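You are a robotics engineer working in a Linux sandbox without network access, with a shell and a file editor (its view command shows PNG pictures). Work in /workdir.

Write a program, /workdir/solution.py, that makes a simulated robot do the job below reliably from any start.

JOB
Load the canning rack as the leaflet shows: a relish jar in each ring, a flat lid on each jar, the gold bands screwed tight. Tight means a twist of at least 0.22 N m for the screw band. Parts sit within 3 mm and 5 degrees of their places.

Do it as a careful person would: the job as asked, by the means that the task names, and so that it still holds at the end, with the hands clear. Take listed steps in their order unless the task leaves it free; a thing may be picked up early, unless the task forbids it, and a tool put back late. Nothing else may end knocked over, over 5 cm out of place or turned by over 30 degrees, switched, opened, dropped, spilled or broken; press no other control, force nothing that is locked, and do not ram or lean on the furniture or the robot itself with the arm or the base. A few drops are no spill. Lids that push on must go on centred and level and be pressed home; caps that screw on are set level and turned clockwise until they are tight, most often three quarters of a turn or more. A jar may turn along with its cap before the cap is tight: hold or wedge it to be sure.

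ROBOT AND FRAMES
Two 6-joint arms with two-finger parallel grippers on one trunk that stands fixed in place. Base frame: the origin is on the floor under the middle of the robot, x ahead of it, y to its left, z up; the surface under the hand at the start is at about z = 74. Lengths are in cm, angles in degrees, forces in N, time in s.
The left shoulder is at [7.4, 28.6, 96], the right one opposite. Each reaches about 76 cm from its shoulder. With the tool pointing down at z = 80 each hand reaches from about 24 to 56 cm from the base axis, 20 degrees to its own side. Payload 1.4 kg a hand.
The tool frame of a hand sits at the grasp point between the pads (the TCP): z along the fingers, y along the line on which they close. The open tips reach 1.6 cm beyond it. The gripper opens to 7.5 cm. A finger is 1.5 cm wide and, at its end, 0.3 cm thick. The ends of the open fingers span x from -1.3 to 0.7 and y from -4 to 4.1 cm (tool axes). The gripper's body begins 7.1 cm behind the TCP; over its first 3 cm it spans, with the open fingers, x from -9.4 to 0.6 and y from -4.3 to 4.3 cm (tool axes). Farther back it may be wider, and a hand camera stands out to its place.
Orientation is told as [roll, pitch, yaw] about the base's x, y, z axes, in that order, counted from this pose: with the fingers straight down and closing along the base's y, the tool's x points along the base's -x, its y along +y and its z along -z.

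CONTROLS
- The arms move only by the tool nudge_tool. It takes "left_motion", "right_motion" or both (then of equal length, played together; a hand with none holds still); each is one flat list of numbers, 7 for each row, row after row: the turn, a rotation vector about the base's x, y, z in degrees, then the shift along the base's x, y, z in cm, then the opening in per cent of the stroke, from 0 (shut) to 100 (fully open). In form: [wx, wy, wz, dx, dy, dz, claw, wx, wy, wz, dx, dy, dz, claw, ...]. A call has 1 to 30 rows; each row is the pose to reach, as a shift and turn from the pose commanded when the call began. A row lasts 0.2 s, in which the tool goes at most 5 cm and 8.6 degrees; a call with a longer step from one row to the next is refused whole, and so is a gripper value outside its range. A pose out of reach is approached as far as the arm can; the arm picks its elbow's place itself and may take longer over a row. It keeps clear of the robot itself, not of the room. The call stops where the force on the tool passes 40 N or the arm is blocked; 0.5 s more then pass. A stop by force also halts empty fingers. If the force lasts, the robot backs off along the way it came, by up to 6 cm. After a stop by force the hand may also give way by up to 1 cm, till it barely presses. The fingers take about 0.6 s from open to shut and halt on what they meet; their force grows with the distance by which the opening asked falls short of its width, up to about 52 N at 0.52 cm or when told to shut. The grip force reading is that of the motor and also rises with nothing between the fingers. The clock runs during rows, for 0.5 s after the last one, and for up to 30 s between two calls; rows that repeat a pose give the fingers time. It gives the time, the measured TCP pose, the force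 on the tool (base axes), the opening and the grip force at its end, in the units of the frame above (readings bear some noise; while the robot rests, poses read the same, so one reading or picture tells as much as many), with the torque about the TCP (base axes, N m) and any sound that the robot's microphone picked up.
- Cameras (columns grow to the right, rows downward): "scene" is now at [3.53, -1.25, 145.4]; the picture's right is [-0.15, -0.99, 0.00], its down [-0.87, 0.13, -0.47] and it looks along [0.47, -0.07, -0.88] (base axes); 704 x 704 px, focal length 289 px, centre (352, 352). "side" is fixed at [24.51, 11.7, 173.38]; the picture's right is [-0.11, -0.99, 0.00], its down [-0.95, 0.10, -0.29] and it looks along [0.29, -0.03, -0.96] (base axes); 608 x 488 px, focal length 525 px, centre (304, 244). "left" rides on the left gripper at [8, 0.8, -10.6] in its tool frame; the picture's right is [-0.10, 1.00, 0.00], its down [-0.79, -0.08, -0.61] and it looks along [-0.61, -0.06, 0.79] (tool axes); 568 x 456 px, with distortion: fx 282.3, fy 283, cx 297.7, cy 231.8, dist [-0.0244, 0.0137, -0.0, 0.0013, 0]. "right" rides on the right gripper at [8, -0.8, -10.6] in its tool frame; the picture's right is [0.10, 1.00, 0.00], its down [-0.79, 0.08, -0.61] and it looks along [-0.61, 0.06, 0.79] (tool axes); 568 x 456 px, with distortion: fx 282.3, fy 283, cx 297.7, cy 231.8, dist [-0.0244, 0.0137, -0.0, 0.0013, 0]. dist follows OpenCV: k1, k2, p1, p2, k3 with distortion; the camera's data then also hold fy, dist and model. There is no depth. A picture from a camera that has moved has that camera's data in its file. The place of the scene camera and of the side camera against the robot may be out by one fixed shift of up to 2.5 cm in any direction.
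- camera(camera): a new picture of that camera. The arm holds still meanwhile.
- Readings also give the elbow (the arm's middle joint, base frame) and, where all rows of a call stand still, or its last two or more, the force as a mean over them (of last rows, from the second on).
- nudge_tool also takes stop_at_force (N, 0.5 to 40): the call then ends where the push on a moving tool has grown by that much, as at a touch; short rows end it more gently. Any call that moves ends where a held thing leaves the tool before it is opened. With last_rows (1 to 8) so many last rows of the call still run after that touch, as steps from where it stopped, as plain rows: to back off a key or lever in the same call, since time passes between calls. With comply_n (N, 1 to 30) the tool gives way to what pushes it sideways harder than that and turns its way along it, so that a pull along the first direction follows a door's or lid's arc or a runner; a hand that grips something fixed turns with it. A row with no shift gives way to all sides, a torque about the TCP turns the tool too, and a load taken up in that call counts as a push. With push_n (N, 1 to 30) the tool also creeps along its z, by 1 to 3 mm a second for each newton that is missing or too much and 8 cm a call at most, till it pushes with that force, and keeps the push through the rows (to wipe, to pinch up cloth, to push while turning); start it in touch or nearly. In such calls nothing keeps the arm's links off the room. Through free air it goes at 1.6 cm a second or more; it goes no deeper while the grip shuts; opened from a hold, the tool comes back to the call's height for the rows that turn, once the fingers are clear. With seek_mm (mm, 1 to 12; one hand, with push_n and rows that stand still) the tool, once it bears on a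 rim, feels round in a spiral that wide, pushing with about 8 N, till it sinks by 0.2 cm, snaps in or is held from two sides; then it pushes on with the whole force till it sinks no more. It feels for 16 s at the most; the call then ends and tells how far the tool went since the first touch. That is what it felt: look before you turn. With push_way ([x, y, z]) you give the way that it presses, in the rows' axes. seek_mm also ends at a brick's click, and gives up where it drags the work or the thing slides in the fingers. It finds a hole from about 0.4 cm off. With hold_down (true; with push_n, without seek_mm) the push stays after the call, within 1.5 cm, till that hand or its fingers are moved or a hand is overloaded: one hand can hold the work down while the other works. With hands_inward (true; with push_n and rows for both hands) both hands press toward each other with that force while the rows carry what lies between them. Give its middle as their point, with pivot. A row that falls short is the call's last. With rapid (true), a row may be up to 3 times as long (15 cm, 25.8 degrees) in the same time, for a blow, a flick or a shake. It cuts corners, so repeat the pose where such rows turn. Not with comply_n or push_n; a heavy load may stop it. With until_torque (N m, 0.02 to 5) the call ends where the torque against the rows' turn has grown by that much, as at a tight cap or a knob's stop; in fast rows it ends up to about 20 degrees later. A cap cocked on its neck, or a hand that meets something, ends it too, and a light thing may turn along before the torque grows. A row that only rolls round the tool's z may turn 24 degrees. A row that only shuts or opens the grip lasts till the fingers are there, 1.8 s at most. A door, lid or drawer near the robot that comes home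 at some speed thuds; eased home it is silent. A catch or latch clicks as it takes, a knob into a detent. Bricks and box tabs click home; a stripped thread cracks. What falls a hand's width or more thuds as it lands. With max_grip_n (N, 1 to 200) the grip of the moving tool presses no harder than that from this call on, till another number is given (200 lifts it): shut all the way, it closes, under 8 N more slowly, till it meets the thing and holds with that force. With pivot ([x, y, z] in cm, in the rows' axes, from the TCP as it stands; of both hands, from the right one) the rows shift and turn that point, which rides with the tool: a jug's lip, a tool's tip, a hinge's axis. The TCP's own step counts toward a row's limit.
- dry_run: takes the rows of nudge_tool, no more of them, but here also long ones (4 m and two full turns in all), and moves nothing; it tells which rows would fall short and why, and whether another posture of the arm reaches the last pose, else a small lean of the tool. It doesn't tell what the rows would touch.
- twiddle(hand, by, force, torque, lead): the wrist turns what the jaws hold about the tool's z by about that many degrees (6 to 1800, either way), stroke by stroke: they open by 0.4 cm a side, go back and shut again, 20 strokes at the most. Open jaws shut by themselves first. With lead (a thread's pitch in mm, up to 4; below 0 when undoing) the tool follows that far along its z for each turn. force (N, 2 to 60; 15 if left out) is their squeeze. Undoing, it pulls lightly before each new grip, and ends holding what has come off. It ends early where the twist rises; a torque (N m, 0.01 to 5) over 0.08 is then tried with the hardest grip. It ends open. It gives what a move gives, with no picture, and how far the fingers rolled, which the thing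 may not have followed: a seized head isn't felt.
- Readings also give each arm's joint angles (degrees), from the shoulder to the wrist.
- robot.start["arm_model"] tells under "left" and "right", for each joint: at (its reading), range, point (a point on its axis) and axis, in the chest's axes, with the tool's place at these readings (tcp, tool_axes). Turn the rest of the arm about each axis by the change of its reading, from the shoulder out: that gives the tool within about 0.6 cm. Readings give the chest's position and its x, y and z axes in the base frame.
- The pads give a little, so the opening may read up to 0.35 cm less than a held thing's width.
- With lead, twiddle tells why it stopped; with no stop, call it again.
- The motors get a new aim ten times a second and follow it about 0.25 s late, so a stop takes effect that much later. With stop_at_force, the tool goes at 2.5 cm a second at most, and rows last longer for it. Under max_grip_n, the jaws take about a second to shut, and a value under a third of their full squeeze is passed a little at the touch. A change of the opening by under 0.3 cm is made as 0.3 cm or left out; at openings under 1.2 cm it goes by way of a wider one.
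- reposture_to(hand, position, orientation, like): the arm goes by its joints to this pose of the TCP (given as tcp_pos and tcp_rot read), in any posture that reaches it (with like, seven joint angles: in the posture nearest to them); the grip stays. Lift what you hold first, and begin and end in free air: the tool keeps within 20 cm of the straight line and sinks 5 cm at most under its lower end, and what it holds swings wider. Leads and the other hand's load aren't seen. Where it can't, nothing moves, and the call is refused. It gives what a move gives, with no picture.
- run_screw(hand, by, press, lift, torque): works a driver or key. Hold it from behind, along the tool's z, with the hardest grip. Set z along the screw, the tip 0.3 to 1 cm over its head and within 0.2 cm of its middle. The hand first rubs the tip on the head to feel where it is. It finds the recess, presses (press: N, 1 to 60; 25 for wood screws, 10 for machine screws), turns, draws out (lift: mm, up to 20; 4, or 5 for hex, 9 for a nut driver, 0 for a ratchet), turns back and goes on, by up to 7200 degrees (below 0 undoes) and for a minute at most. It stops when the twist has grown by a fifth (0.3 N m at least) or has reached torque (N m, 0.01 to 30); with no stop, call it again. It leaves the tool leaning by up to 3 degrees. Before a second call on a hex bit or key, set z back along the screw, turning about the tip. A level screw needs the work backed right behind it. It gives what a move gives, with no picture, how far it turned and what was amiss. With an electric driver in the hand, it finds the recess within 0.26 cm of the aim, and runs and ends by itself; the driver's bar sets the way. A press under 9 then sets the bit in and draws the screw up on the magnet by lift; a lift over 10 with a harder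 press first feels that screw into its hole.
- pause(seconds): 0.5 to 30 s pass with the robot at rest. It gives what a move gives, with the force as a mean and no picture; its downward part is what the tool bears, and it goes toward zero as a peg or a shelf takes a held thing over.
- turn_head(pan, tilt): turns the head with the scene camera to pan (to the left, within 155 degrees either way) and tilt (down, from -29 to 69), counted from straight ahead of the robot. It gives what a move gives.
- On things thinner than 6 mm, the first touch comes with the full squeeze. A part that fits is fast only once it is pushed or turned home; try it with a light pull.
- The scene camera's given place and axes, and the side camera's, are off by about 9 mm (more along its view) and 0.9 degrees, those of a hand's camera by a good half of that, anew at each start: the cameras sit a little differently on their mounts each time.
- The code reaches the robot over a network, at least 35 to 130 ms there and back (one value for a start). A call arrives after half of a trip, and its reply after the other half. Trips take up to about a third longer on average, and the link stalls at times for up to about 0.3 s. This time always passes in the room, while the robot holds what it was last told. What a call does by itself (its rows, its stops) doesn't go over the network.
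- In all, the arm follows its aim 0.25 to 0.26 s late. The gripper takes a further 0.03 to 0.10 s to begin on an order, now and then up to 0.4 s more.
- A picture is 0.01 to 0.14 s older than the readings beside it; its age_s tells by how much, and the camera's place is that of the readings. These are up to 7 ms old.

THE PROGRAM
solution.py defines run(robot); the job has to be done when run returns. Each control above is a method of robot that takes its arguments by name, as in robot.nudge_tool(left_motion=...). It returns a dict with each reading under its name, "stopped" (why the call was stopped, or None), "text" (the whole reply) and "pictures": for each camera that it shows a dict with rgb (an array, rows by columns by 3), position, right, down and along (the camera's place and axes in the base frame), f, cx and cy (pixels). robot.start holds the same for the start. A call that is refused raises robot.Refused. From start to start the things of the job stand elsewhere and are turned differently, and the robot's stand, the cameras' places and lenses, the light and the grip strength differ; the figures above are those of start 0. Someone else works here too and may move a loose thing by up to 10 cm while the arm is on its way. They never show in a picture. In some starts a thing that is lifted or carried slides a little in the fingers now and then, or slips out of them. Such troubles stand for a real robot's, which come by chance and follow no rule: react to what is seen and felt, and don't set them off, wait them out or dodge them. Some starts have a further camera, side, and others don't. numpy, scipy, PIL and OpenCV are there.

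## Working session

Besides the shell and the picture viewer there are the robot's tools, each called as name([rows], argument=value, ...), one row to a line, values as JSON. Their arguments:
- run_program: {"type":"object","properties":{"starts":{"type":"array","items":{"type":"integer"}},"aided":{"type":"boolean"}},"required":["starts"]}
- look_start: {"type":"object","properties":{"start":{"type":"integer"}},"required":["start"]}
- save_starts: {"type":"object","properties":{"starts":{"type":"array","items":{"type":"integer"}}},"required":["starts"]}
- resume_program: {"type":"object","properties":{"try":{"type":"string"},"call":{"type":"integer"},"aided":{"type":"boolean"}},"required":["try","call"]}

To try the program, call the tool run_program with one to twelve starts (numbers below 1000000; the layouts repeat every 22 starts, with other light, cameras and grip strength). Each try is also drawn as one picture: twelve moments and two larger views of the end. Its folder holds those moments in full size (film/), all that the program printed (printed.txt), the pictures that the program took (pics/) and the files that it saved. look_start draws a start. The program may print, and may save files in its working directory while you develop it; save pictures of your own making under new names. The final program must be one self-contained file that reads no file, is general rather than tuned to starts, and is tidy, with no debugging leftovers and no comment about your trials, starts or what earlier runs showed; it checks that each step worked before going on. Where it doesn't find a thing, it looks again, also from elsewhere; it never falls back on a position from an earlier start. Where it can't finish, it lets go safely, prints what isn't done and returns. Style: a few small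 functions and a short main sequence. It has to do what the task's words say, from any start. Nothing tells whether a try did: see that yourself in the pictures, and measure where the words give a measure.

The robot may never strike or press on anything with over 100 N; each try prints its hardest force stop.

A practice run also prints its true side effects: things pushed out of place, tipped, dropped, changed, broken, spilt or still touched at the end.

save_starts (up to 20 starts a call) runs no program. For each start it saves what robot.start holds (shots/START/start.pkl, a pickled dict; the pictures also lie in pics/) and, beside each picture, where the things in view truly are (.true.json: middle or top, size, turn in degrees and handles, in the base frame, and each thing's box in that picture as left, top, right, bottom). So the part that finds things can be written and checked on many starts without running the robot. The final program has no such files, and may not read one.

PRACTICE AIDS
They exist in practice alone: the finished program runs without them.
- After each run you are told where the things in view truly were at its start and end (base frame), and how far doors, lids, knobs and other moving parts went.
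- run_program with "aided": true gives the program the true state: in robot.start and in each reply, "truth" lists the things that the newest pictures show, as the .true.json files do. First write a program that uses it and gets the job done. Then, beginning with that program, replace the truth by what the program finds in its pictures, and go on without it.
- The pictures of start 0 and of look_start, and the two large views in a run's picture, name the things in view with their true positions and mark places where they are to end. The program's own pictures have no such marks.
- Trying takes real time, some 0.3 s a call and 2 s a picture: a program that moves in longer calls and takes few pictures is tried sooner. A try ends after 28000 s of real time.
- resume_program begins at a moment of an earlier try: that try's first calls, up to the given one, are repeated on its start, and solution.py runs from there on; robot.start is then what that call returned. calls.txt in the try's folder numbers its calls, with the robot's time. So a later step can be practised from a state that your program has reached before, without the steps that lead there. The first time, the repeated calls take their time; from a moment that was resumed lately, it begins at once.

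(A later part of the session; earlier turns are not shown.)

```bash
cd /workdir; ls; wc -l src/*.py; cat src/a_core.py src/b_vision.py
```

```text
__pycache__
dev
out.txt
pics
runs
shots
solution.py
src
start0
view
  155 src/a_core.py
  176 src/b_vision.py
  103 src/c_rack.py
  201 src/d_arm.py
  113 src/e_bench.py
  194 src/f_plan.py
  661 src/g_skills.py
 1603 total
import collections
import contextlib
import copy
import functools
import itertools

import cv2
import numpy as np
from scipy.ndimage import distance_transform_edt, map_coordinates
from scipy.optimize import least_squares
from scipy.spatial import cKDTree
from scipy.spatial.transform import Rotation, Slerp

TABLE = 74.0
PLATE, PEG = TABLE + 0.8, TABLE + 2.2
DOT_PITCH = 1.4
JAR_WEIGHT = 2.5
TIGHT = 0.4
RING = np.array([4.78, 4.78, 0])
KINDS = ("jar", "lid", "band")
SIZE = {"rack": (11, 0), "jar": (2.95, 7.8), "lid": (2.55, 0.3), "band": (2.9, 1.4)}
CELLS = np.moveaxis(np.mgrid[0:110, -75:90, TABLE:TABLE + 1][..., 0], 0, -1)
LEDGE = np.array([17.5, 86.2])
PARK = np.array([25.0, 34, 101])
STIFFNESS = np.array([80, 80, 80, 10, 10, 10])
FRICTION = np.array([0.12, 0.32, 0.1, 0.2, 0.2, 0.22])
LIMITS = np.array([155, 78, 76, 110])
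UP = np.array([0.0, 0.0, 1.0])
DOWN = np.diag([-1.0, 1.0, -1.0])
SIDE = {"left": 1, "right": -1}
MOUNT = {"left": ([8.0, 0.79, -10.68], [-28.46, -31.38, 91.76]),
         "right": ([8.0, -0.79, -10.68], [-30.58, -27.72, 81.09])}
APEX = np.array([0.55, 3.9, 1.55])
FINGERTIP = np.array([0.7, 0, 1.6])
ERROR_SCALE = np.array([1.5, 2.5, 2.5, 2.5, 2.5, 2.5, 3, 3, 3, 0.8, 0.8, 0.6, 0.6, 0.6, 0.6, 0.6, 0.6])


def rot(vector):
    return Rotation.from_rotvec(vector, degrees=True).as_matrix()


def rotvec(matrix):
    return Rotation.from_matrix(matrix).as_rotvec(degrees=True)


def spin(angle):
    return rot(np.multiply.outer(angle, UP))


def aim(heading, pitch):
    """Tool axes with the jaws closing level and the fingers leaning by pitch toward heading."""
    return spin(heading) @ rot([0, -pitch, 0]) @ DOWN


def heading_of(axes):
    return np.degrees(np.arctan2(-axes[0, 1], axes[1, 1]))


def wrap(angle, period=360):
    return (angle + period / 2) % period - period / 2


def span(a, b):
    """Level distance."""
    return np.linalg.norm((a - b)[..., :2], axis=-1)


def forward(side, joints, error=np.zeros(17)):
    """Tool poses for rows of joint angles; error holds joint offsets, sag, base lean and base shift."""
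    a = np.atleast_2d(joints)
    lean = np.radians(np.cumsum(a[:, 1:4], axis=1) - [0, 13.76, 0])
    levers = np.cumsum((np.sin(lean) * [0.46, 0.44, 0.42])[:, ::-1], axis=1)[:, ::-1]
    a = a + error[:6] + np.pad((levers - [0.7, 0.5, 0.1]) * error[6:9], ((0, 0), (1, 2)))
    axes = rot([error[9], error[10], 0])
    point = np.array([6, 30 * side, 96]) + error[11:14]
    x, y, z = np.eye(3)
    links = ((z, 0, [2, 0, 0]), (y, 0, [0, 0, 26.4]), (y, 90, [24.5, 0, 6]), (y, 90, [0, 0, -7.4]),
             (x, 0, [0, 0, 0]), (z, 0, [-4.4, 0, -16.63]))
    for angle, (axis, zero, link) in zip(a.T, links):
        axes = axes @ rot(np.outer(angle - zero, axis))
        point = point + axes @ link
    return point, axes @ DOWN


def inverse(side, point, axes):
    """Joint angles for tool poses, and how far (cm) the arm is from being fully stretched."""
    wrist = point + axes @ [-4.4, 0, -16.63] - [6, 30 * side, 96]
    swing = np.degrees(np.arctan2(wrist[..., 1], wrist[..., 0]))
    lean, tip, roll = Rotation.from_matrix(spin(-swing) @ axes @ DOWN).as_euler("YXZ").T
    x = np.hypot(wrist[..., 0], wrist[..., 1]) - 2 + 7.4 * np.sin(lean)
    z = wrist[..., 2] + 7.4 * np.cos(lean)
    bend = np.arccos(np.clip((x * x + z * z - 26.4 ** 2 - 25.224 ** 2) / (2 * 26.4 * 25.224), -1, 1))
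    shoulder = np.degrees(np.arctan2(x, z) - np.arctan2(25.224 * np.sin(bend), 26.4 + 25.224 * np.cos(bend)))
    elbow = np.degrees(bend) + 13.76
    joints = [swing, shoulder, elbow, np.degrees(lean) + 180 - shoulder - elbow, np.degrees(tip), np.degrees(roll)]
    return np.stack(joints, axis=-1), 51.624 - np.hypot(x, z)


class View:
    """A picture and the pose of its camera."""

    def __init__(self, picture):
        self.rgb = picture["rgb"].astype(np.float32)
        self.point = np.array(picture["position"], float)
        self.axes = Rotation.from_matrix(np.array([picture[k] for k in ("right", "down", "along")]).T).as_matrix()
        self.lens = np.array([[picture["f"], 0, picture["cx"]], [0, picture.get("fy", picture["f"]), picture["cy"]],
                              [0, 0, 1.0]])
        self.dist = np.array(picture.get("dist", np.zeros(5)), float)

    def logs(self):
        return np.log(cv2.GaussianBlur(self.rgb, (0, 0), 0.7) + 8).transpose(2, 0, 1)

    def marks(self):
        return colour_marks(self.logs)

    def edges(self):
        return edge_marks(self.logs)

    def project(self, points):
        local = (points - self.point) @ self.axes
        xy = local[..., :2] / np.maximum(local[..., 2:], np.linalg.norm(local, axis=-1, keepdims=True) / 8)
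        r2 = np.minimum((xy ** 2).sum(-1, keepdims=True), 4)
        k1, k2, _, p2, _ = self.dist
        xy = xy * (1 + k1 * r2 + k2 * r2 ** 2 + 2 * p2 * xy[..., :1]) + r2 * [p2, 0]
        return xy * np.diag(self.lens)[:2] + self.lens[:2, 2]

    def shows(self, points):
        pixels = self.project(points)
        return ((pixels > 0) & (pixels < self.rgb.shape[1::-1])).all(-1)

    def rays(self, pixels):
        xy = cv2.undistortPoints(np.reshape(pixels, (-1, 1, 2)).astype(float), self.lens, self.dist)[:, 0]
        return np.c_[xy, np.ones(len(xy))] @ self.axes.T

    def on_level(self, pixels, z):
        rays = self.rays(pixels)
        return self.point + rays * (z - self.point[2]) / np.minimum(rays[:, 2:], -1e-3)

    def sample(self, image, points):
        return lookup(image, self.project(points))


def lookup(image, pixels):
    """Image values at rows of pixels; NaN outside the picture."""
    uv = np.clip(pixels, -9, 9999).astype(np.float32).reshape(-1, pixels.shape[-2], 2)
    values = cv2.remap(image, uv[..., 0], uv[..., 1], cv2.INTER_LINEAR, borderValue=(np.nan,) * 4)
    return values.reshape(pixels.shape[:-1] + image.shape[2:])


def circle(count):
    angle = np.linspace(0, 2 * np.pi, count, endpoint=False)
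    return np.c_[np.cos(angle), np.sin(angle), np.zeros(count)]


# ---------------------------------------------------------------- finding the parts

# Stretches of each outline: where, radius, height, and whether the kind's colour lies inside (1) or outside (-1).
OUTLINES = {
    "jar": [("far", 2.16, 6.6, 1), ("sides", 2.61, (1.5, 5), 1), ("near", 2.6, 0.75, 0.4), ("far", 2.48, 7.8, 0),
            ("near", 2.16, 6.62, 0), ("near", 2.25, 7.77, 0), ("sides", 2.95, (0.5, 5.5), 0), ("near", 2.92, 0.2, 0)],
    "body": [("sides", 2.6, (0.8, 5.5), 1), ("near", 2.57, 0.77, 0.4), ("sides", 2.94, (0.5, 3), 0),
             ("sides", 2.95, (3, 5.6), 0), ("near", 2.2, 6.6, 0), ("near", 2.96, 5.64, 0), ("near", 2.92, 0.12, 0)],
    "lid": [("far", 2.56, 0.3, 1), ("near", 2.56, 0.2, 1), ("far", 2.09, 0.33, 0), ("far", 1.95, 0.14, 0)],
    "band": [("far", 2.83, 1.38, 1), ("near", 2.93, 0, 1), ("near", 2.1, 1.38, -1), ("far", 2.07, 1.38, 0),
             ("near", 2.88, 1.35, 0), ("sides", 2.08, 1.38, 0)],
    "closed": [("sides", 2.6, (0.8, 5.5), 1), ("near", 2.57, 0.77, 0.4), ("sides", 2.94, (0.5, 3), 0),
               ("sides", 2.95, (3, 5.6), 0), ("near", 2.96, 5.64, 0), ("near", 2.92, 0.12, 0), ("near", 2.9, 6.7, 0),
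               ("near", 2.84, 8.08, 0), ("sides", 2.88, (6.8, 8), 0)],
    "rack": [("far", 10.95, 0, 1), ("near", 10.95, 0, 1)]}
COLOUR = {"jar": 0, "body": 0, "closed": 0, "band": 1, "lid": 2, "rack": 2}
LEAST = {"jar": 0.38, "band": 0.33, "lid": 0.55, "rack": 0.42}
SHOWN = {"jar": 0.3, "band": 0.62, "lid": 0.5}
SHARP = {"jar": 0.25, "body": 0.25, "closed": 0.25, "band": 0.35, "lid": 0.35}


def colour_marks(logs):
    """Per pixel, how much it looks like relish, like gold and like bare metal or paper."""
    red, green, blue = logs
    bright = np.percentile(red, 90)
    lit = (red > bright - 0.7) & (red < 5.54)
    tint = green - 0.61 * red - 0.39 * blue
    tint -= np.median(tint[lit])
    warmth = red - blue - min(np.percentile((red - blue)[lit], 3), 0.25)
    gold = np.clip(tint / 0.22, 0, 1) * np.clip((red - green - 0.12) / 0.12, 0, 1)
    relish = np.clip(abs(tint) / 0.15, 0, 1) * np.clip(1 - 2 * gold * (warmth > 1), 0, 1)
    shine = cv2.morphologyEx(blue, cv2.MORPH_CLOSE, np.ones((5, 5))) - bright
    pale = np.clip((0.36 - warmth) / 0.2, 0, 1) * np.clip((shine + 0.9) / 0.35, 0, 1)
    return np.dstack([relish, gold, pale]).astype(np.float32)


def edge_marks(logs):
    """Per pixel, how much an edge stands out from its surroundings, with twice the angle of its normal."""
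    tones = np.dstack([logs[1], 1.5 * (logs[0] - logs[2])])
    slopes = (cv2.Sobel(tones, -1, 1, 0) + 1j * cv2.Sobel(tones, -1, 0, 1)) / 8
    size = np.linalg.norm(slopes, axis=2) + 1e-6
    edges = (slopes ** 2).sum(2) / size / (0.4 * size + cv2.GaussianBlur(size, (0, 0), 2.5) + 0.012)
    return np.dstack([edges.real, edges.imag]).astype(np.float32)


def astride(view, stretch, centres, reach):
    """Pixels just inside and just outside one stretch of an outline, stood at each centre."""
    part, radius, height, _ = stretch
    step, toward = np.linspace(-1, 1, 20), view.point - centres
    tangent = np.arccos(np.minimum(radius / span(view.point, centres), 0.9))[:, None]
    angle = {"near": 1.4 * step, "far": np.pi + 1.55 * step, "sides": tangent * np.sign(step)}[part]
    angle = np.arctan2(toward[:, 1:2], toward[:, :1]) + angle
    outward = np.stack([np.cos(angle), np.sin(angle), 0 * angle], axis=-1)
    points = centres[:, None] + outward * radius + UP * np.interp(abs(step), [0, 1], np.broadcast_to(height, 2))[:, None]
    normal = np.cross(UP if part == "sides" else np.cross(UP, outward), points - view.point)
    normal *= np.sign((normal * outward).sum(-1, keepdims=True)) / np.linalg.norm(normal, axis=-1, keepdims=True)
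    return view.project(points - reach * normal), view.project(points + reach * normal)


def presence(view, kind, centres):
    """How fully the colour of a kind fills its outline and stops there."""
    colour, total = np.ascontiguousarray(view.marks[..., COLOUR[kind]]), 0
    for stretch in OUTLINES[kind]:
        if stretch[3]:
            inner, outer = astride(view, stretch, centres, np.sign(stretch[3]) * (0.9 if kind == "rack" else 0.45))
            fill = lookup(colour, inner) - (1.7 if COLOUR[kind] == 2 else 1) * lookup(colour, outer)
            total += abs(stretch[3]) * np.nan_to_num(fill).mean(1)
    return total / sum(abs(stretch[3]) for stretch in OUTLINES[kind])


def match(view, kind, centres, blur=0):
    """How well the edges of the picture run along the outline of a kind."""
    edges, total = cv2.GaussianBlur(view.edges, (0, 0), blur) if blur else view.edges, 0
    for stretch in OUTLINES[kind]:
        inner, outer = astride(view, stretch, centres, 0.01)
        normal = (outer - inner) @ [1, 1j]
        total += np.nan_to_num((lookup(edges, inner / 2 + outer / 2) @ [1, -1j] * (normal / abs(normal)) ** 2).real).mean(1)
    return total / len(OUTLINES[kind])


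def grid(centre, radius, step, axes=np.eye(3)):
    offsets = np.mgrid[-radius:radius + 1e-6:step, -radius:radius + 1e-6:step, 0:1].reshape(3, -1).T
    return centre + offsets[np.linalg.norm(offsets, axis=1) < radius + 1e-6] @ axes


def likeness(view, kind, centres):
    """A forgiving score for a kind standing at each centre."""
    return match(view, kind, centres, 1.3) + 0.5 * presence(view, kind, centres)


def polish(view, kind, best, guess, spread):
    """Climbs from best to where the outline matches most sharply, without straying far from guess."""
    ray = (best - view.point) / np.linalg.norm(best - view.point)
    across = np.cross(ray, UP) / np.linalg.norm(ray[:2])
    steps = np.mgrid[-2:3, -2:3, -2:3].reshape(3, -1).T @ [3 * ray, across, np.cross(ray, across)]
    for step, blur in ((0.08, 1), (0.05, 0.7), (0.03, 0), (0.02, 0)):
        centres = best + steps * step
        scores = match(view, kind, centres, blur) - 0.01 * (((centres - guess) / spread) ** 2).sum(1)
        weights = np.exp((scores - scores.max()) / 0.005)
        best = weights @ centres / weights.sum()
    return best, scores.max()


def fit(view, kind, guess, radius, doubt=0.3):
    """The foot of a part within radius of guess, whose height is in doubt by so much, and how clearly it shows."""
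    centres, found = grid(guess, radius, 0.15), []
    scores = likeness(view, kind, centres)
    for _ in range(4):
        best = centres[np.argmax(scores)]
        scores[span(centres, best) < 0.35] = -1
        found.append(polish(view, kind, best, guess, [radius, radius, doubt]))
    return max(found, key=lambda pair: pair[1])


def fit_fallen(view, near):
    """How clearly a jar shows lying on the table about near, with its foot, the heading of its mouth and its tilt."""
    point, axes, found = view.point, view.axes, []
    for heading, tilt in itertools.product(range(0, 360, 5), (75, 90)):
        frame = spin(heading) @ rot([0, tilt, 0])
        view.point, view.axes = point @ frame, frame.T @ axes
        feet = grid(near + UP * (abs(frame[2]) @ [2.95, 0, 3.9]), 4, 0.4) @ frame - UP * 3.9
        best = feet[np.argmax(likeness(view, "body", feet))]
        foot, _ = polish(view, "body", best, best, 0.7)
        found.append((likeness(view, "body", foot[None])[0], frame @ foot, heading, tilt))
    view.point, view.axes = point, axes
    return max(found, key=lambda fallen: fallen[0])


def uncovered(view, mouth):
    """Whether the relish shows in the mouth of a jar."""
    return np.nanmean(view.sample(view.marks, grid(mouth, 1.7, 0.2))[:, 0]) > 0.25


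def blank(view, foot, radius, height):
    """Takes the pixels of an upright cylinder out of the view's marks."""
    outline = view.project(foot + np.vstack([circle(16) * radius + UP * z for z in (0, height)]))
    for marks in (view.marks, view.edges):
        cv2.fillConvexPoly(marks, cv2.convexHull(outline.astype(np.int32)), (0, 0, 0))


def spot(view, kind, centres, count):
    """Up to count places where a kind shows, clearest first and in doubt the higher; each is then blanked."""
    found, centres, judge = [], centres[view.shows(centres)], likeness if kind == "lid" else presence
    while len(found) < count and len(centres):
        scores = np.concatenate([judge(view, kind, some) for some in np.array_split(centres, len(centres) // 4000 + 1)])
        if scores.max() < LEAST[kind]:
            break
        best = centres[np.argmax(scores + 0.06 * centres[:, 2] - (scores < LEAST[kind]))]
        foot, score = (best, 1) if kind == "rack" else fit(view, kind, best, 0.8, 0.03)
        if score > 0.18:
            found.append(foot)
        blank(view, best, SIZE[kind][0], min(SIZE[kind][1], 6))
        centres = centres[(scores > LEAST[kind] / 2) & (span(centres, best) > 4.5)]
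    return found


def read_table(view, centre):
    """Cells of the table that show wood, paper, and paper that stands up; the rack at centre tells what white is."""
    red, _, blue = np.log(cv2.GaussianBlur(view.rgb, (0, 0), 1) + 8).transpose(2, 0, 1)
    warmth = view.sample(red - blue, CELLS) - np.percentile(view.sample(red - blue, grid(centre, 9, 0.5)), 30)
    away = span(CELLS, centre)
    brown = warmth > 0.78 * np.nanpercentile(warmth[abs(away - 15) < 2], 70)
    white = (warmth < 0.23) & (view.sample(red, CELLS) > np.percentile(red, 90) - 0.8)
    white &= (away > 13) & (CELLS[..., 0] > LEDGE[0] + 4)
    wood, paper, standing = np.zeros((3, *away.shape), np.uint8)
    for mask, least in ((brown, 100), (white, 300)):
        solid = cv2.morphologyEx(mask.astype(np.uint8), cv2.MORPH_OPEN, np.ones((3, 3)))
        for contour in cv2.findContours(solid, cv2.RETR_EXTERNAL, cv2.CHAIN_APPROX_NONE)[0]:
            if cv2.contourArea(contour) > least:
                upright = mask is white and CELLS[contour[:, 0, 1], 0, 0].max() > 85
                cv2.fillPoly(standing if upright else paper if mask is white else wood, [contour], 1)
                if upright:
                    cv2.fillConvexPoly(standing, cv2.convexHull(contour), 1)
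    return wood > 0, paper + standing > 0, standing > 0
```

```bash
cd /workdir; cat src/g_skills.py | head -380
```

```text
# ---------------------------------------------------------------- looking about

FIELD = grid(np.array([45.0, 10, 0]), 70, 0.45)


class Head:
    """The scene camera; its place is put right once the rack's is known."""

    def __init__(self, robot):
        self.robot, self.error = robot, np.zeros(3)

    def look(self):
        view = View(self.robot.camera(camera="scene")["pictures"]["scene"])
        view.point = view.point + self.error
        return view

    def find_rack(self):
        for pan, tilt in ((0, 60), (25, 55), (-25, 55), (0, 45)):
            self.robot.turn_head(pan=pan, tilt=tilt)
            view = self.look()
            for centre in spot(view, "rack", FIELD[::3] + UP * PLATE, 1):
                return view, centre
        raise Trouble("the rack is not to be seen")


def park(arm, bench, aside=False):
    point, axes = (PARK - [0, 19, 0], aim(-90 * arm.side, 10)) if aside else (PARK, aim(0, 10))
    if span(arm.goal[0], point * [1, arm.side, 1]) > 3:
        travel(arm, bench, point * [1, arm.side, 1], axes, rest=2)
        if np.linalg.norm(arm.pose[0] - arm.goal[0]) > 0.9:
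            arm.begin()


def nearest_arm(arms, bench, point=None):
    """The arm that is nearer to a point, or to the rack, with the other one parked."""
    arm, other = sorted(arms, key=lambda arm: span(bench.centre if point is None else point, arm.shoulder))
    park(other, bench)
    return arm


def look_down(arm, bench, point, heading, pitch=20, height=19):
    """A picture of a point from a hand above it; from the side, if the point lies close to the robot's ledge."""
    heading = np.copysign(85, arm.bearing(point)) if point[0] < 29 and abs(heading) < 70 else heading
    axes = aim(heading, pitch)
    camera = point + spin(heading) @ [-height * np.tan(np.radians(pitch + 14)), 0, height]
    travel(arm, bench, bench.nearest_free(arm, camera - axes @ arm.mount, axes), axes, rest=3)
    return arm.look()


def learn_arms(arms, bench):
    """Lets each hand view the rack from several sides and fits the arms to that; returns the rack's pose."""
    views = []
    for arm in arms:
        own, arm.sightings = [], []
        for swing, pitch, height in ((55, 15, 21), (0, 5, 25), (0, 35, 17), (-55, 15, 21), (-65, 45, 15)):
            own.append(look_down(arm, bench, bench.centre, arm.bearing(bench.centre) + swing * arm.side, pitch, height))
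            seen = bench.sight(own[-1])
            if seen:
                arm.sightings.append((*own[-1].read, *seen))
                views.append((own[-1], seen))
        park(arm, bench)
        arm.find_mount(own)
    if min(len(arm.sightings) for arm in arms) < 3:
        raise Trouble("the hands do not see the rack")
    centre, yaw, misfits = calibrate(arms, bench.centre)
    if misfits.max() > 8:
        raise Trouble("the rack has moved")
    for view, seen in views:
        view.point, view.axes = centre + spin(yaw) @ seen[0], spin(yaw) @ seen[1]
    return centre, max((yaw, yaw + 90), key=lambda turn: sum(handle_marks(view, centre, turn) for view, _ in views))


def note_parts(view, bench, cells):
    """Brings the list of loose parts up to date from a picture; returns those that it shows."""
    cells = cells[(span(cells, bench.centre) > 11) & (span(cells, bench.home[0]) < 65)] * [1, 1, 0]
    inside = map_coordinates(bench.table, (cells - CELLS[0, 0]).T[:2], order=0, cval=-20)
    for peg in bench.pegs:
        inside[span(cells, peg) < 13.5] = 0
    for ring in np.flatnonzero(bench.held):
        blank(view, bench.ring(ring), 3.5, 8.5)
    found = {}
    for kind, beyond, levels in (("band", 8, [TABLE]), ("jar", 16, [TABLE]), ("lid", 8, [PEG, TABLE])):
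        if kind == "lid":
            blank(view, bench.centre, 11, 0)
        feet = np.vstack([cells[inside > -beyond] + UP * level for level in levels])
        found[kind] = spot(view, kind, feet, bench.wanted(kind))
        unseen = [foot for foot in bench.loose[kind] if all(span(foot, other) > 4.5 for other in found[kind])]
        bench.loose[kind] = (found[kind] + sorted(unseen, key=view.shows))[:bench.wanted(kind)]
    bench.map_room()
    return found


def find_stray_jar(head, arms, bench):
    """Looks from close by at relish that belongs to no known jar; if that is a fallen jar, stands it up."""
    for arm in arms:
        park(arm, bench)
    view, cells = head.look(), CELLS[(bench.table > -5) & (span(CELLS, bench.centre) > 9)]
    for foot in bench.loose["jar"] + bench.loose["band"] + [bench.ring(ring) for ring in np.flatnonzero(bench.held)]:
        blank(view, foot, 3.5, 8.5)
    scores = presence(view, "jar", cells)
    near = cells[np.argmax(scores)]
    if scores.max() > 0.2:
        arm = nearest_arm(arms, bench, near)
        view = look_down(arm, bench, near, arm.bearing(near), 10, 20)
        score, *fallen = fit_fallen(view, near)
        if all(span(foot, near) > 4.5 for foot in note_parts(view, bench, grid(near, 16, 0.3))["jar"]) and score > 0.5:
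            stand_up(arms, bench, *fallen)


def survey(head, arms, bench, kind):
    """Looks for the loose parts from the head, then with a hand out of its view, then from the hands."""
    for aside in (None, *arms):
        for arm in arms:
            park(arm, bench, arm is aside)
        note_parts(head.look(), bench, FIELD[np.all([span(FIELD, ghost) > 3 for ghost in bench.ghosts + [FIELD[0]]], axis=0)])
        if len(bench.loose[kind]) == bench.wanted(kind):
            return
    points = sorted(CELLS[::15, ::15][bench.table[::15, ::15] > -3], key=lambda point: span(point, bench.centre))
    needed = bench.wanted(kind) if kind == "jar" else 1
    for point in bench.pegs[:kind == "lid"] + points[:14]:
        if len(bench.loose[kind]) < needed:
            arm = nearest_arm(arms, bench, point)
            note_parts(look_down(arm, bench, point, arm.bearing(point), 15, 24), bench, grid(point, 20, 0.3))
    if kind == "jar" and len(bench.loose[kind]) < needed:
        find_stray_jar(head, arms, bench)
    if not bench.loose[kind]:
        bench.ghosts = []
        raise Trouble(f"no loose {kind} is to be seen")


def refit(view, kind, guess, radius, doubt=0.25):
    foot, score = fit(view, kind, guess, radius, doubt)
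    if score < SHARP[kind]:
        raise Trouble(f"the {kind} is not where it should be")
    return foot


def refit_level(view, kind, guess, radius):
    """The same for a part whose height is known."""
    return np.r_[refit(view, kind, guess, radius, 0.04)[:2], guess[2]]


def seat_on_jar(view, kind, guess):
    """Where a lid or band belongs, judged by the body of its jar if that shows well enough."""
    foot, score = fit(view, "body", guess - UP * SEAT[kind], 0.8, 0.2)
    return foot + UP * SEAT[kind] if score > 0.33 else guess


# ---------------------------------------------------------------- picking up and putting down

def stand_off(plan, foot):
    axes = aim(plan.heading, plan.pitch)
    return hand_at(foot, plan.grip, axes) - axes[:, 2] * STAND_OFF, axes


def approach(plan, foot):
    """From standing off, moves the open jaws round a part."""
    axes = aim(plan.heading, plan.pitch)
    plan.arm.follow([stand_off(plan, foot), (hand_at(foot, plan.grip, axes), axes)], speed=4, rest=2)
    plan.arm.settle()


def grasp(plan, foot):
    approach(plan, foot)
    shut(plan.arm, plan.grip)


def shut(arm, grip):
    arm.jaws(0, grip.force)
    if abs(arm.width - grip.width) > 0.4:
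        raise Trouble(f"the {arm.name} hand has no proper hold (width {arm.width} cm)")


def let_go(arm, claw):
    arm.jaws(claw)
    arm.load = None
    arm.move(arm.goal[0] - arm.goal[1][:, 2] * STAND_OFF, speed=6, rest=3)


def find_again(bench, kind, foot, plan):
    """Looks at a loose part from close by, if need be from two sides; returns where it stands now."""
    arm = plan.arm
    arm.jaws(plan.grip.claw)
    for heading in (plan.heading, arm.bearing(foot) - np.copysign(50, plan.heading - arm.bearing(foot))):
        found = note_parts(look_down(arm, bench, foot, heading), bench, grid(foot, 16, 0.3))[kind]
        for other in found:
            if span(other, foot) < 4.5:
                return other
    bench.loose[kind] = [other for other in bench.loose[kind] if other is not foot]
    bench.ghosts.append(foot)
    raise Trouble(f"the {kind} is not where it was")


def pick_up(bench, kind, foot, plan):
    arm = plan.arm
    bench.failures.append((foot, plan))
    travel(arm, bench, *stand_off(plan, foot), rest=2)
    arm.settle(0.25)
    view = arm.look()
    foot = foot if hidden(view.point, foot) else refit(view, kind, foot, 1.5)
    grasp(plan, foot)
    bench.failures.pop()
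    bench.seen.append(foot)
    bench.loose[kind] = [other for other in bench.loose[kind] if span(other, foot) > 2.5]
    arm.load = kind, (foot - arm.pose[0]) @ arm.pose[1] * [1, 0, 1], plan
    point, axes = arm.goal
    if kind == "lid" and foot[2] > PEG - 0.6:
        bench.pegs.append(foot)
    point = point + UP * 1.5 - axes[:, 2] * [1, 1, 0] * (kind == "jar")
    arm.follow([(point, axes), (np.maximum(point, [LEDGE[0] + 6, -np.inf, 0]), axes)], speed=5)


def lag(arm):
    return arm.pose[0][2] - arm.goal[0][2]


def set_down(arm, bench):
    """Stands what the hand holds on a free part of the table, feeling for it, since the load may have slid."""
    kind, held, plan = arm.load
    foot, heading = free_spot(bench, kind, plan)
    axes, gap = aim(heading, plan.pitch), 1.4 + SIZE[kind][1] / 3
    travel(arm, bench, foot + UP * gap - axes @ held, axes, rest=2)
    free = lag(arm)
    while free < 2.5 and (arm.goal[0] + axes @ held)[2] > TABLE - 2.5:
        arm.rise(-0.6, speed=3, rest=2)
        if lag(arm) > free + 0.5:
            bench.loose[kind].append(foot)
            return let_go(arm, plan.grip.claw)
    bench.paper |= span(CELLS, foot) < 2
    bench.map_room()
    raise Trouble(f"the {kind} does not come to stand on the table")


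def stand_up(arms, bench, foot, heading, tilt):
    """Picks up a fallen jar and sets it down upright."""
    plan = take_up(arms, bench, ways_to_stand_up(arms, bench, foot, heading, tilt))
    arm = plan.arm
    travel(arm, bench, *stand_off(plan, foot), rest=2)
    grasp(plan, foot)
    arm.load = "jar", plan.grip.pad, plan._replace(pitch=plan.pitch + tilt)
    point, axes = arm.goal
    arm.follow([(point + UP * 2, axes), (point + spin(heading) @ [4, 0, 8], axes)], speed=5)
    set_down(arm, bench)


def find_load(arm, view):
    """Notes where the load sits in the hand, for it may have slid down between the fingers."""
    kind, held, plan = arm.load
    point, axes = view.tool
    guesses = point + axes @ held - np.outer(np.arange(0, SIZE[kind][1] / 3, 0.4), UP)
    guess, _ = max((fit(view, kind, guess, 0.6, 0.2) for guess in guesses), key=lambda found: found[1])
    arm.load = kind, (refit(view, kind, guess, 0.4) - point) @ axes, plan


def bring_over(arm, bench, ring, plan):
    """Holds the load over its ring and looks at both; returns where the load's foot is to go."""
    (kind, held, _), axes = arm.load, aim(plan.heading, plan.pitch)
    travel(arm, bench, bench.ring(ring) + UP * (SEAT[kind] + hover(kind, plan.pitch)) - axes @ held, axes, rest=2)
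    arm.settle(0.25)
    view, before = arm.look(), bench.ring(ring)
    find_load(arm, view)
    if not bench.sight(view) and kind == "jar" or span(bench.ring(ring), before) > 2.5:
        raise Trouble("the rack is not where it should be")
    foot = bench.ring(ring)
    if kind != "jar":
        under = KINDS[KINDS.index(kind) - 1]
        foot[:2] = refit_level(view, under, foot + UP * SEAT[under], 1.5)[:2]
    if kind == "band" and uncovered(view, foot + UP * SEAT["lid"]):
        raise Trouble("the jar has no lid")
    return foot + UP * SEAT[kind]


def lower(arm, foot, gap):
    """Lowers the load till it is exactly over foot, with a gap left."""
    point, axes = foot - arm.goal[1] @ arm.load[1], arm.goal[1]
    corner = max(gap, min(arm.goal[0][2] - point[2], 4))
    arm.follow([(point + UP * corner, axes), (point + UP * gap, axes)], speed=5, rest=2)
    arm.settle()


def line_up(arm, guess, gap):
    """Brings a lid or band close over its jar and lines the two up by sight; returns where its foot is to go."""
    (kind, held, plan), foot = arm.load, guess
    for within in (0.12, 0.15, 0.18, 0.2, 0.2):
        lower(arm, foot, gap)
        view = arm.look()
        point, axes = view.tool
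        load, foot = refit(view, kind, point + axes @ held, 0.6), seat_on_jar(view, kind, np.r_[foot[:2], guess[2]])
        arm.load = kind, (load - point) @ axes, plan
        if span(foot, load) < within and load[2] - foot[2] < gap + 0.2:
            break
    return foot


def seat_jar(arm, bench, ring, plan):
    for _ in range(3):
        lower(arm, bring_over(arm, bench, ring, plan), 3.7)
        arm.rise(-3.8, speed=3, rest=2)
        if lag(arm) < 0.8:
            return let_go(arm, BODY.claw)
    raise Trouble("the jar does not go into its ring")


def swing(arm, foot, grip, pitch, start, end, **options):
    """Turns the hand about the upright axis through foot."""
    headings = np.linspace(start, end, int(abs(end - start) / 6) + 2)
    arm.follow([(hand_at(foot, grip, axes), axes) for axes in aim(headings, pitch)], **options)


def seat_lid(arm, bench, ring, plan):
    """Lets the lid go just above its jar, where the fingertips stay clear of the rim."""
    foot = bring_over(arm, bench, ring, plan)
    foot = line_up(arm, foot, max(0.65, 0.33 + arm.goal[1][2] @ (arm.load[1] - FINGERTIP)))
    let_go(arm, BAND.claw)
    centre_lid(bench, foot, plan)


def centre_lid(bench, foot, plan):
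    """While the lid lies off centre, nudges it home by shutting the jaws lightly on the neck of its jar."""
    arm = plan.arm
    headings = np.array(stroke(arm, bench, foot, plan.pitch) or [plan.heading])
    for within in (0.2, 0.2, 0.22, 0.25, 0.3, 0.35):
        view = arm.look()
        foot = seat_on_jar(view, "lid", foot)
        offset = refit_level(view, "lid", foot, 2) - foot
        if np.linalg.norm(offset) < within and not uncovered(view, foot):
            return
        plan = plan._replace(grip=RIM, heading=headings[np.argmax(abs(aim(headings, 0)[..., 1] @ offset))])
        arm.jaws(RIM.claw)
        travel(arm, bench, *stand_off(plan, foot + offset / 2))
        approach(plan, foot + offset / 2)
        arm.move(arm.goal[0] - offset / 2, speed=1)
        shut(arm, RIM)
        let_go(arm, BAND.claw)
    raise Trouble("the lid does not lie on its jar")


def feel_round(arm, radius, press):
    """Takes the hand round a small level circle and back, pressing down."""
    point, axes = arm.goal
    steps = [*circle(12), circle(12)[0], 0]
    arm.follow([(point + step * radius, axes) for step in steps], speed=1, rest=2, press=press)


def start_band(arm, guess):
    """Rests the band on the lid and feels round in widening circles till it drops over the neck; returns its seat."""
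    for _ in range(4):
        foot = line_up(arm, guess, 1.75)
        arm.move(foot + UP * 1.25 - arm.goal[1] @ arm.load[1], speed=1.5)
        for radius in (0.06, 0.18, 0.3, 0.42, 0.54):
            feel_round(arm, radius, 0.95 / arm.give())
            if lag(arm) < -0.45:
                return foot
        guess = foot + UP * lag(arm)
    raise Trouble("the band does not go over the neck of its jar")


def seat_band(arm, bench, ring, plan):
    """Sets the band on its jar and runs it down the thread, stroke by stroke."""
    start, end = plan.heading, stroke(arm, bench, bench.ring(ring) + UP * SEAT["band"], plan.pitch)[-1]
    foot = start_band(arm, bring_over(arm, bench, ring, plan))
    grip, arm.load = BAND._replace(pad=arm.load[1], height=0), None
    for turned in np.arange(0, 600, start - end):
        level = foot + UP * max(0.5 - turned / 900, 0)
        if turned:
            arm.jaws(BAND.claw)
            grip = BAND
            swing(arm, level, grip, plan.pitch, end, start, speed=15)
            arm.settle(0.15)
            shut(arm, grip)
        arm.move(hand_at(level, grip, arm.goal[1]), speed=2, press=5)
        swing(arm, level, grip, plan.pitch, start, end, speed=15, press=5)
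        arm.move(arm.goal[0])
    let_go(arm, BAND.claw)
    view = arm.look()
    if refit(view, "band", foot + UP * 0.4, 0.8, 0.5)[2] > seat_on_jar(view, "band", foot)[2] + 0.7:
        raise Trouble("the band has not gone down")
```

```bash
cd /workdir; cat src/g_skills.py | tail -n +381
```

```text
def load_next(head, arms, bench):
    """Takes the next part to its place on the rack, or nearer if it is out of easy reach."""
    kind = KINDS[min(bench.held)]
    if not bench.loose[kind]:
        survey(head, arms, bench, kind)
    seats = {ring: ways_to_seat(arms, bench, kind, ring) for ring in range(4) if bench.held[ring] == min(bench.held)}
    for ring in seats:
        far = min(span(bench.ring(ring), arm.shoulder) for arm in arms) > 58
        if not seats[ring] or far and kind != "jar" and bench.slides < 2:
            return slide_rack(arms, bench, *place_to_tighten(arms, bench, ring))
    index, plan, ring = next_move(arms, bench, kind, seats)
    arm = plan.arm
    park(arms[arms[0] is arm], bench)
    foot = find_again(bench, kind, bench.loose[kind][index], plan)
    plan, seat = plan_for(arm, bench, kind, foot, ring)
    pick_up(bench, kind, foot, plan)
    if seat is None:
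        return set_down(arm, bench)
    bench.focus = ring
    {"jar": seat_jar, "lid": seat_lid, "band": seat_band}[kind](arm, bench, ring, seat)
    bench.held[ring], bench.focus = bench.held[ring] + 1, None


# ---------------------------------------------------------------- tightening

def face_band(bench, plan, guess):
    """Looks over the other jars at a band and stands off it with the open hand; returns where it sits."""
    arm, (point, axes) = plan.arm, stand_off(plan, guess)
    arm.jaws(plan.grip.claw)
    travel(arm, bench, point + UP * 5, axes, rest=3)
    foot = refit(arm.look(), "band", guess, 1.5)
    arm.move(*stand_off(plan, foot), speed=6)
    return foot


def face_jar(bench, plan, guess):
    """Brings the open hand in from far back to stand off a closed jar; returns where that stands."""
    arm, (point, axes) = plan.arm, stand_off(plan, guess)
    backs, turns = point - np.outer([6.5, 4.5, 2.5, 0], axes[:, 2]), np.array([axes] * 4)
    free = np.minimum(arm.reaches(backs, turns), bench.clearance(backs, turns, plan.grip.claw, guess) - 0.5) > 0
    arm.jaws(plan.grip.claw)
    travel(arm, bench, backs[np.argmax(free | [0, 0, 0, 1])], axes)
    arm.move(point, speed=6, rest=2)
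    arm.settle(0.25)
    return refit(arm.look(), "closed", guess, 1.5, 0.4)


def twist_band(plan, foot):
    """One short stroke on a band, step by step; returns the twist met, or None if the jaws shut on the other hand."""
    arm, headings, twist = plan.arm, plan.heading + np.array([6.5, 4.5, 1.5, -1.5, -4.5]), None
    swing(arm, foot, TURN, plan.pitch, plan.heading + wrap(heading_of(arm.goal[1]) - plan.heading), headings[0], speed=4)
    swing(arm, foot, TURN, plan.pitch, *headings[:2], speed=2, rest=2)
    idle = arm.twist
    arm.jaws(0, TURN.force)
    if arm.width < TURN.width - 0.4:
        raise Trouble("the turning hand has no proper hold")
    if arm.width < TURN.width + 0.25:
        for start, end in zip(headings[1:], headings[2:]):
            swing(arm, foot, TURN, plan.pitch, start, end, speed=2, rest=2)
            twist = arm.twist - idle
            if twist > TIGHT:
                break
    arm.jaws(TURN.claw)
    return twist


def tighten(bench, ring, hold, turn):
    """One hand holds the jar while the other, facing it, turns the band till two strokes in a row find it tight."""
    park(turn.arm, bench)
    view_rack(hold.arm, bench)
    park(hold.arm, bench)
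    band = face_band(bench, turn, bench.ring(ring) + UP * SEAT["band"])
    grasp(hold, face_jar(bench, hold, bench.ring(ring)))
    approach(turn, band)
    firm = 0
    for _ in range(50):
        twist = twist_band(turn, band)
        if twist is None:
            band = band - spin(turn.heading) @ [0.22, 0, 0]
        else:
            firm = firm + 1 if twist > TIGHT else 0
        if firm == 2:
            break
    for plan in (turn, hold):
        let_go(plan.arm, plan.grip.claw)
        park(plan.arm, bench)
    if firm < 2:
        raise Trouble("the band does not get tight")


def view_rack(arm, bench):
    """A picture of the rack from above, from which its pose is taken."""
    pitch = np.interp(span(bench.centre, arm.shoulder), [50, 62], [12, 25])
    for swing in (0, 45, -45, 90):
        view = look_down(arm, bench, bench.centre, arm.bearing(bench.centre) + swing * arm.side, pitch, 26)
        if bench.sight(view):
            return view
    raise Trouble("the rack is not where it should be")


def slide_rack(arms, bench, centre, yaw):
    """Slides the rack by a handle toward a pose, as far as one hold takes it; aims beyond, since the arm gives."""
    bench.slides += 1
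    centre = centre + (centre - bench.centre) * [1, 1, 0] * 1.3 / max(span(centre, bench.centre), 2)
    plan, end, route = way_to_slide(arms, route_to(bench, centre, yaw))
    arm, facing = plan.arm, plan.heading - bench.yaw
    park(arms[arms[0] is arm], bench)
    arm.jaws(HANDLE.claw)
    view_rack(arm, bench)
    if span(bench.centre, route[0].centre) > 2.5:
        raise Trouble("the rack has moved")
    plan = plan._replace(heading=bench.yaw + facing)
    travel(arm, bench, *stand_off(plan, bench.handle(end)))
    arm.settle(0.2)
    grasp(plan, bench.handle(end))
    turns = [aim(stop.yaw + facing, plan.pitch) for stop in route]
    try:
        arm.follow([(hand_at(stop.handle(end), HANDLE, axes), axes) for stop, axes in zip(route, turns)][1:], speed=3, rest=2)
        arm.settle(0.6, 5)
    finally:
        point, axes = arm.pose
        bench.yaw += wrap(heading_of(axes) - facing - bench.yaw)
        bench.centre = bench.centre + (point + axes @ HANDLE.pad - bench.handle(end)) * [1, 1, 0]
    arm.relax()
    let_go(arm, HANDLE.claw)
    view_rack(arm, bench)
    park(arm, bench)


def tighten_next(arms, bench):
    """Tightens the band that the hands get at best; if they get at none, slides the rack to where they do."""
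    ways = {ring: way_to_tighten(arms, bench, ring) for ring in range(4) if bench.held[ring] == 3}
    ring = min(ways, key=lambda ring: ways[ring][0].cost)
    if ways[ring][0].cost > 11:
        farthest = max(ways, key=lambda ring: sum(span(bench.ring(ring), arm.shoulder) for arm in arms))
        return slide_rack(arms, bench, *place_to_tighten(arms, bench, farthest))
    tighten(bench, ring, *ways[ring])
    bench.held[ring], bench.slides = 4, 0


# ---------------------------------------------------------------- the job

def prepare(head, arms):
    """Clears the view, finds the rack and learns the errors of the arms and the head."""
    for arm in arms:
        arm.move(PARK * [1, arm.side, 1], aim(0, 10), speed=18)
    centre, yaw = learn_arms(arms, Bench(*head.find_rack()))
    view, seen = head.find_rack()
    if span(centre, seen) > 7:
        raise Trouble("the rack has moved")
    head.error = centre - seen
    view.point += head.error
    return Bench(view, centre, yaw)


def take_up(arms, bench, plans):
    """The easiest of some plans, with its jaws open and the other hand out of the way."""
    plan = cheapest(plans.values())
    if not plan.arm:
        raise Trouble("no hand can get at the jar")
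    park(arms[arms[0] is plan.arm], bench)
    plan.arm.jaws(plan.grip.claw)
    return plan


def shift_jar(arms, bench, top, shift):
    """Grips a closed jar by its band and shifts it a little, in a shrinking spiral so that friction leaves no bias."""
    plan = take_up(arms, bench, ways_to_hold(arms, bench, top, [BAND]))
    arm = plan.arm
    travel(arm, bench, *stand_off(plan, top), rest=2)
    arm.settle(0.25)
    grasp(plan, refit(arm.look(), "band", top, 1.5))
    point, axes = arm.goal
    spiral = np.tile(circle(8), (3, 1)) * np.linspace(0.45, 0, 24)[:, None]
    arm.follow([(point + shift + step, axes) for step in spiral], speed=1.2, rest=2)
    arm.settle(0.08)
    let_go(arm, BAND.claw)


def centre_jars(arms, bench):
    """Sees to it that each jar stands in the middle of its ring; what one shift misses by is added to the next."""
    extras = {}
    for within in (0.19, 0.19, 0.2, 0.22, 0.24):
        arm = nearest_arm(arms, bench)
        arm.jaws(100)
        view = view_rack(arm, bench)
        places = {ring: bench.ring(ring) + UP * SEAT["band"] for ring in range(4)}
        misses = {ring: place - refit_level(view, "band", place, 0.6) for ring, place in places.items()}
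        astray = [ring for ring in misses if np.linalg.norm(misses[ring]) > within]
        if not astray:
            return
        for ring in astray:
            extras[ring] = extras[ring] + 0.7 * misses[ring] if ring in extras else 0
            shift_jar(arms, bench, places[ring] - misses[ring], misses[ring] + extras[ring])
    print("a jar may stand against its ring")


def read_ring(arm, bench, ring):
    """How many of jar, lid and band a ring holds, seen from above, and where the band lies if there is one."""
    foot = bench.ring(ring)
    view = look_down(arm, bench, foot + UP * SEAT["lid"], arm.bearing(foot), 15, 16)
    bands = np.vstack([grid(foot + UP * (SEAT["band"] + lift), 1, 0.2) for lift in (0, 0.6, 1.2)])
    places = grid(foot, 0.8, 0.2), grid(foot + UP * SEAT["lid"], 2, 0.2), bands
    scores = [likeness(view, kind, centres) for kind, centres in zip(KINDS, places)]
    jar, lid, band = (score.max() > SHOWN[kind] for kind, score in zip(KINDS, scores))
    if band:
        return 3, fit(view, "band", bands[np.argmax(scores[2])], 0.5, 0.5)[0]
    return int(jar) + int(jar and (lid or not uncovered(view, foot + UP * SEAT["lid"]))), None


def mend_ring(arms, bench, ring):
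    """Sees what a ring holds, takes off a band that only rests on top, and centres a bare lid."""
    bench.held[ring], band = read_ring(nearest_arm(arms, bench), bench, ring)
    if bench.held[ring] == 3 and band[2] > PLATE + SEAT["band"] + 0.85:
        plan = take_up(arms, bench, ways_to_hold(arms, bench, band, [BAND]))
        pick_up(bench, "band", band, plan)
        set_down(plan.arm, bench)
        bench.held[ring], _ = read_ring(nearest_arm(arms, bench), bench, ring)
    if bench.held[ring] == 2:
        plan, lid = take_up(arms, bench, ways_to_seat(arms, bench, "lid", ring)), bench.ring(ring) + UP * SEAT["lid"]
        travel(plan.arm, bench, *stand_off(plan, lid), rest=3)
        centre_lid(bench, lid, plan)


def clear_hands(arms, bench):
    """Puts down what is held and takes the hands away."""
    for arm in sorted(arms, key=lambda arm: -arm.pose[0][2]):
        arm.relax()
        if arm.load and arm.width > 4:
            arm.hop()
            set_down(arm, bench)
        elif span(arm.goal[0], PARK * [1, arm.side, 1]) > 3:
            arm.jaws(min(arm.width / 0.075 + 25, 94))
            arm.load = None
            arm.hop()
        park(arm, bench)


def recover(head, arms, bench):
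    """After trouble: frees the hands and sees how things stand."""
    clear_hands(arms, bench)
    view_rack(nearest_arm(arms, bench), bench)
    if bench.focus is not None:
        mend_ring(arms, bench, bench.focus)
        bench.focus = None
    if min(bench.held) < 3:
        survey(head, arms, bench, KINDS[min(bench.held)])


def work(head, arms, bench):
    """Does what is left of the job."""
    for _ in range(40):
        centre, yaw = bench.home
        if min(bench.held) < 3:
            load_next(head, arms, bench)
        elif min(bench.held) < 4:
            tighten_next(arms, bench)
        elif bench.slides < 4 and (span(centre, bench.centre) > 3.5 or abs(wrap(yaw - bench.yaw)) > 20):
            slide_rack(arms, bench, centre, yaw)
        else:
            centre_jars(arms, bench)
            return clear_hands(arms, bench)
    raise Trouble("the work makes no headway")


def run(robot):
    head, arms, bench = Head(robot), [Arm(robot, name) for name in SIDE], None
    for _ in range(20):
        try:
            if bench:
                recover(head, arms, bench)
            bench = bench or prepare(head, arms)
            return work(head, arms, bench)
        except (Trouble, robot.Refused) as trouble:
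            print(trouble)
    if bench:
        with contextlib.suppress(Trouble, robot.Refused):
            clear_hands(arms, bench)
    for ring, stage in enumerate(bench.held if bench else [0] * 4):
        print(f"not done in ring {ring + 1}:", ", ".join((*KINDS, "tightening", "last check")[stage:]))
```

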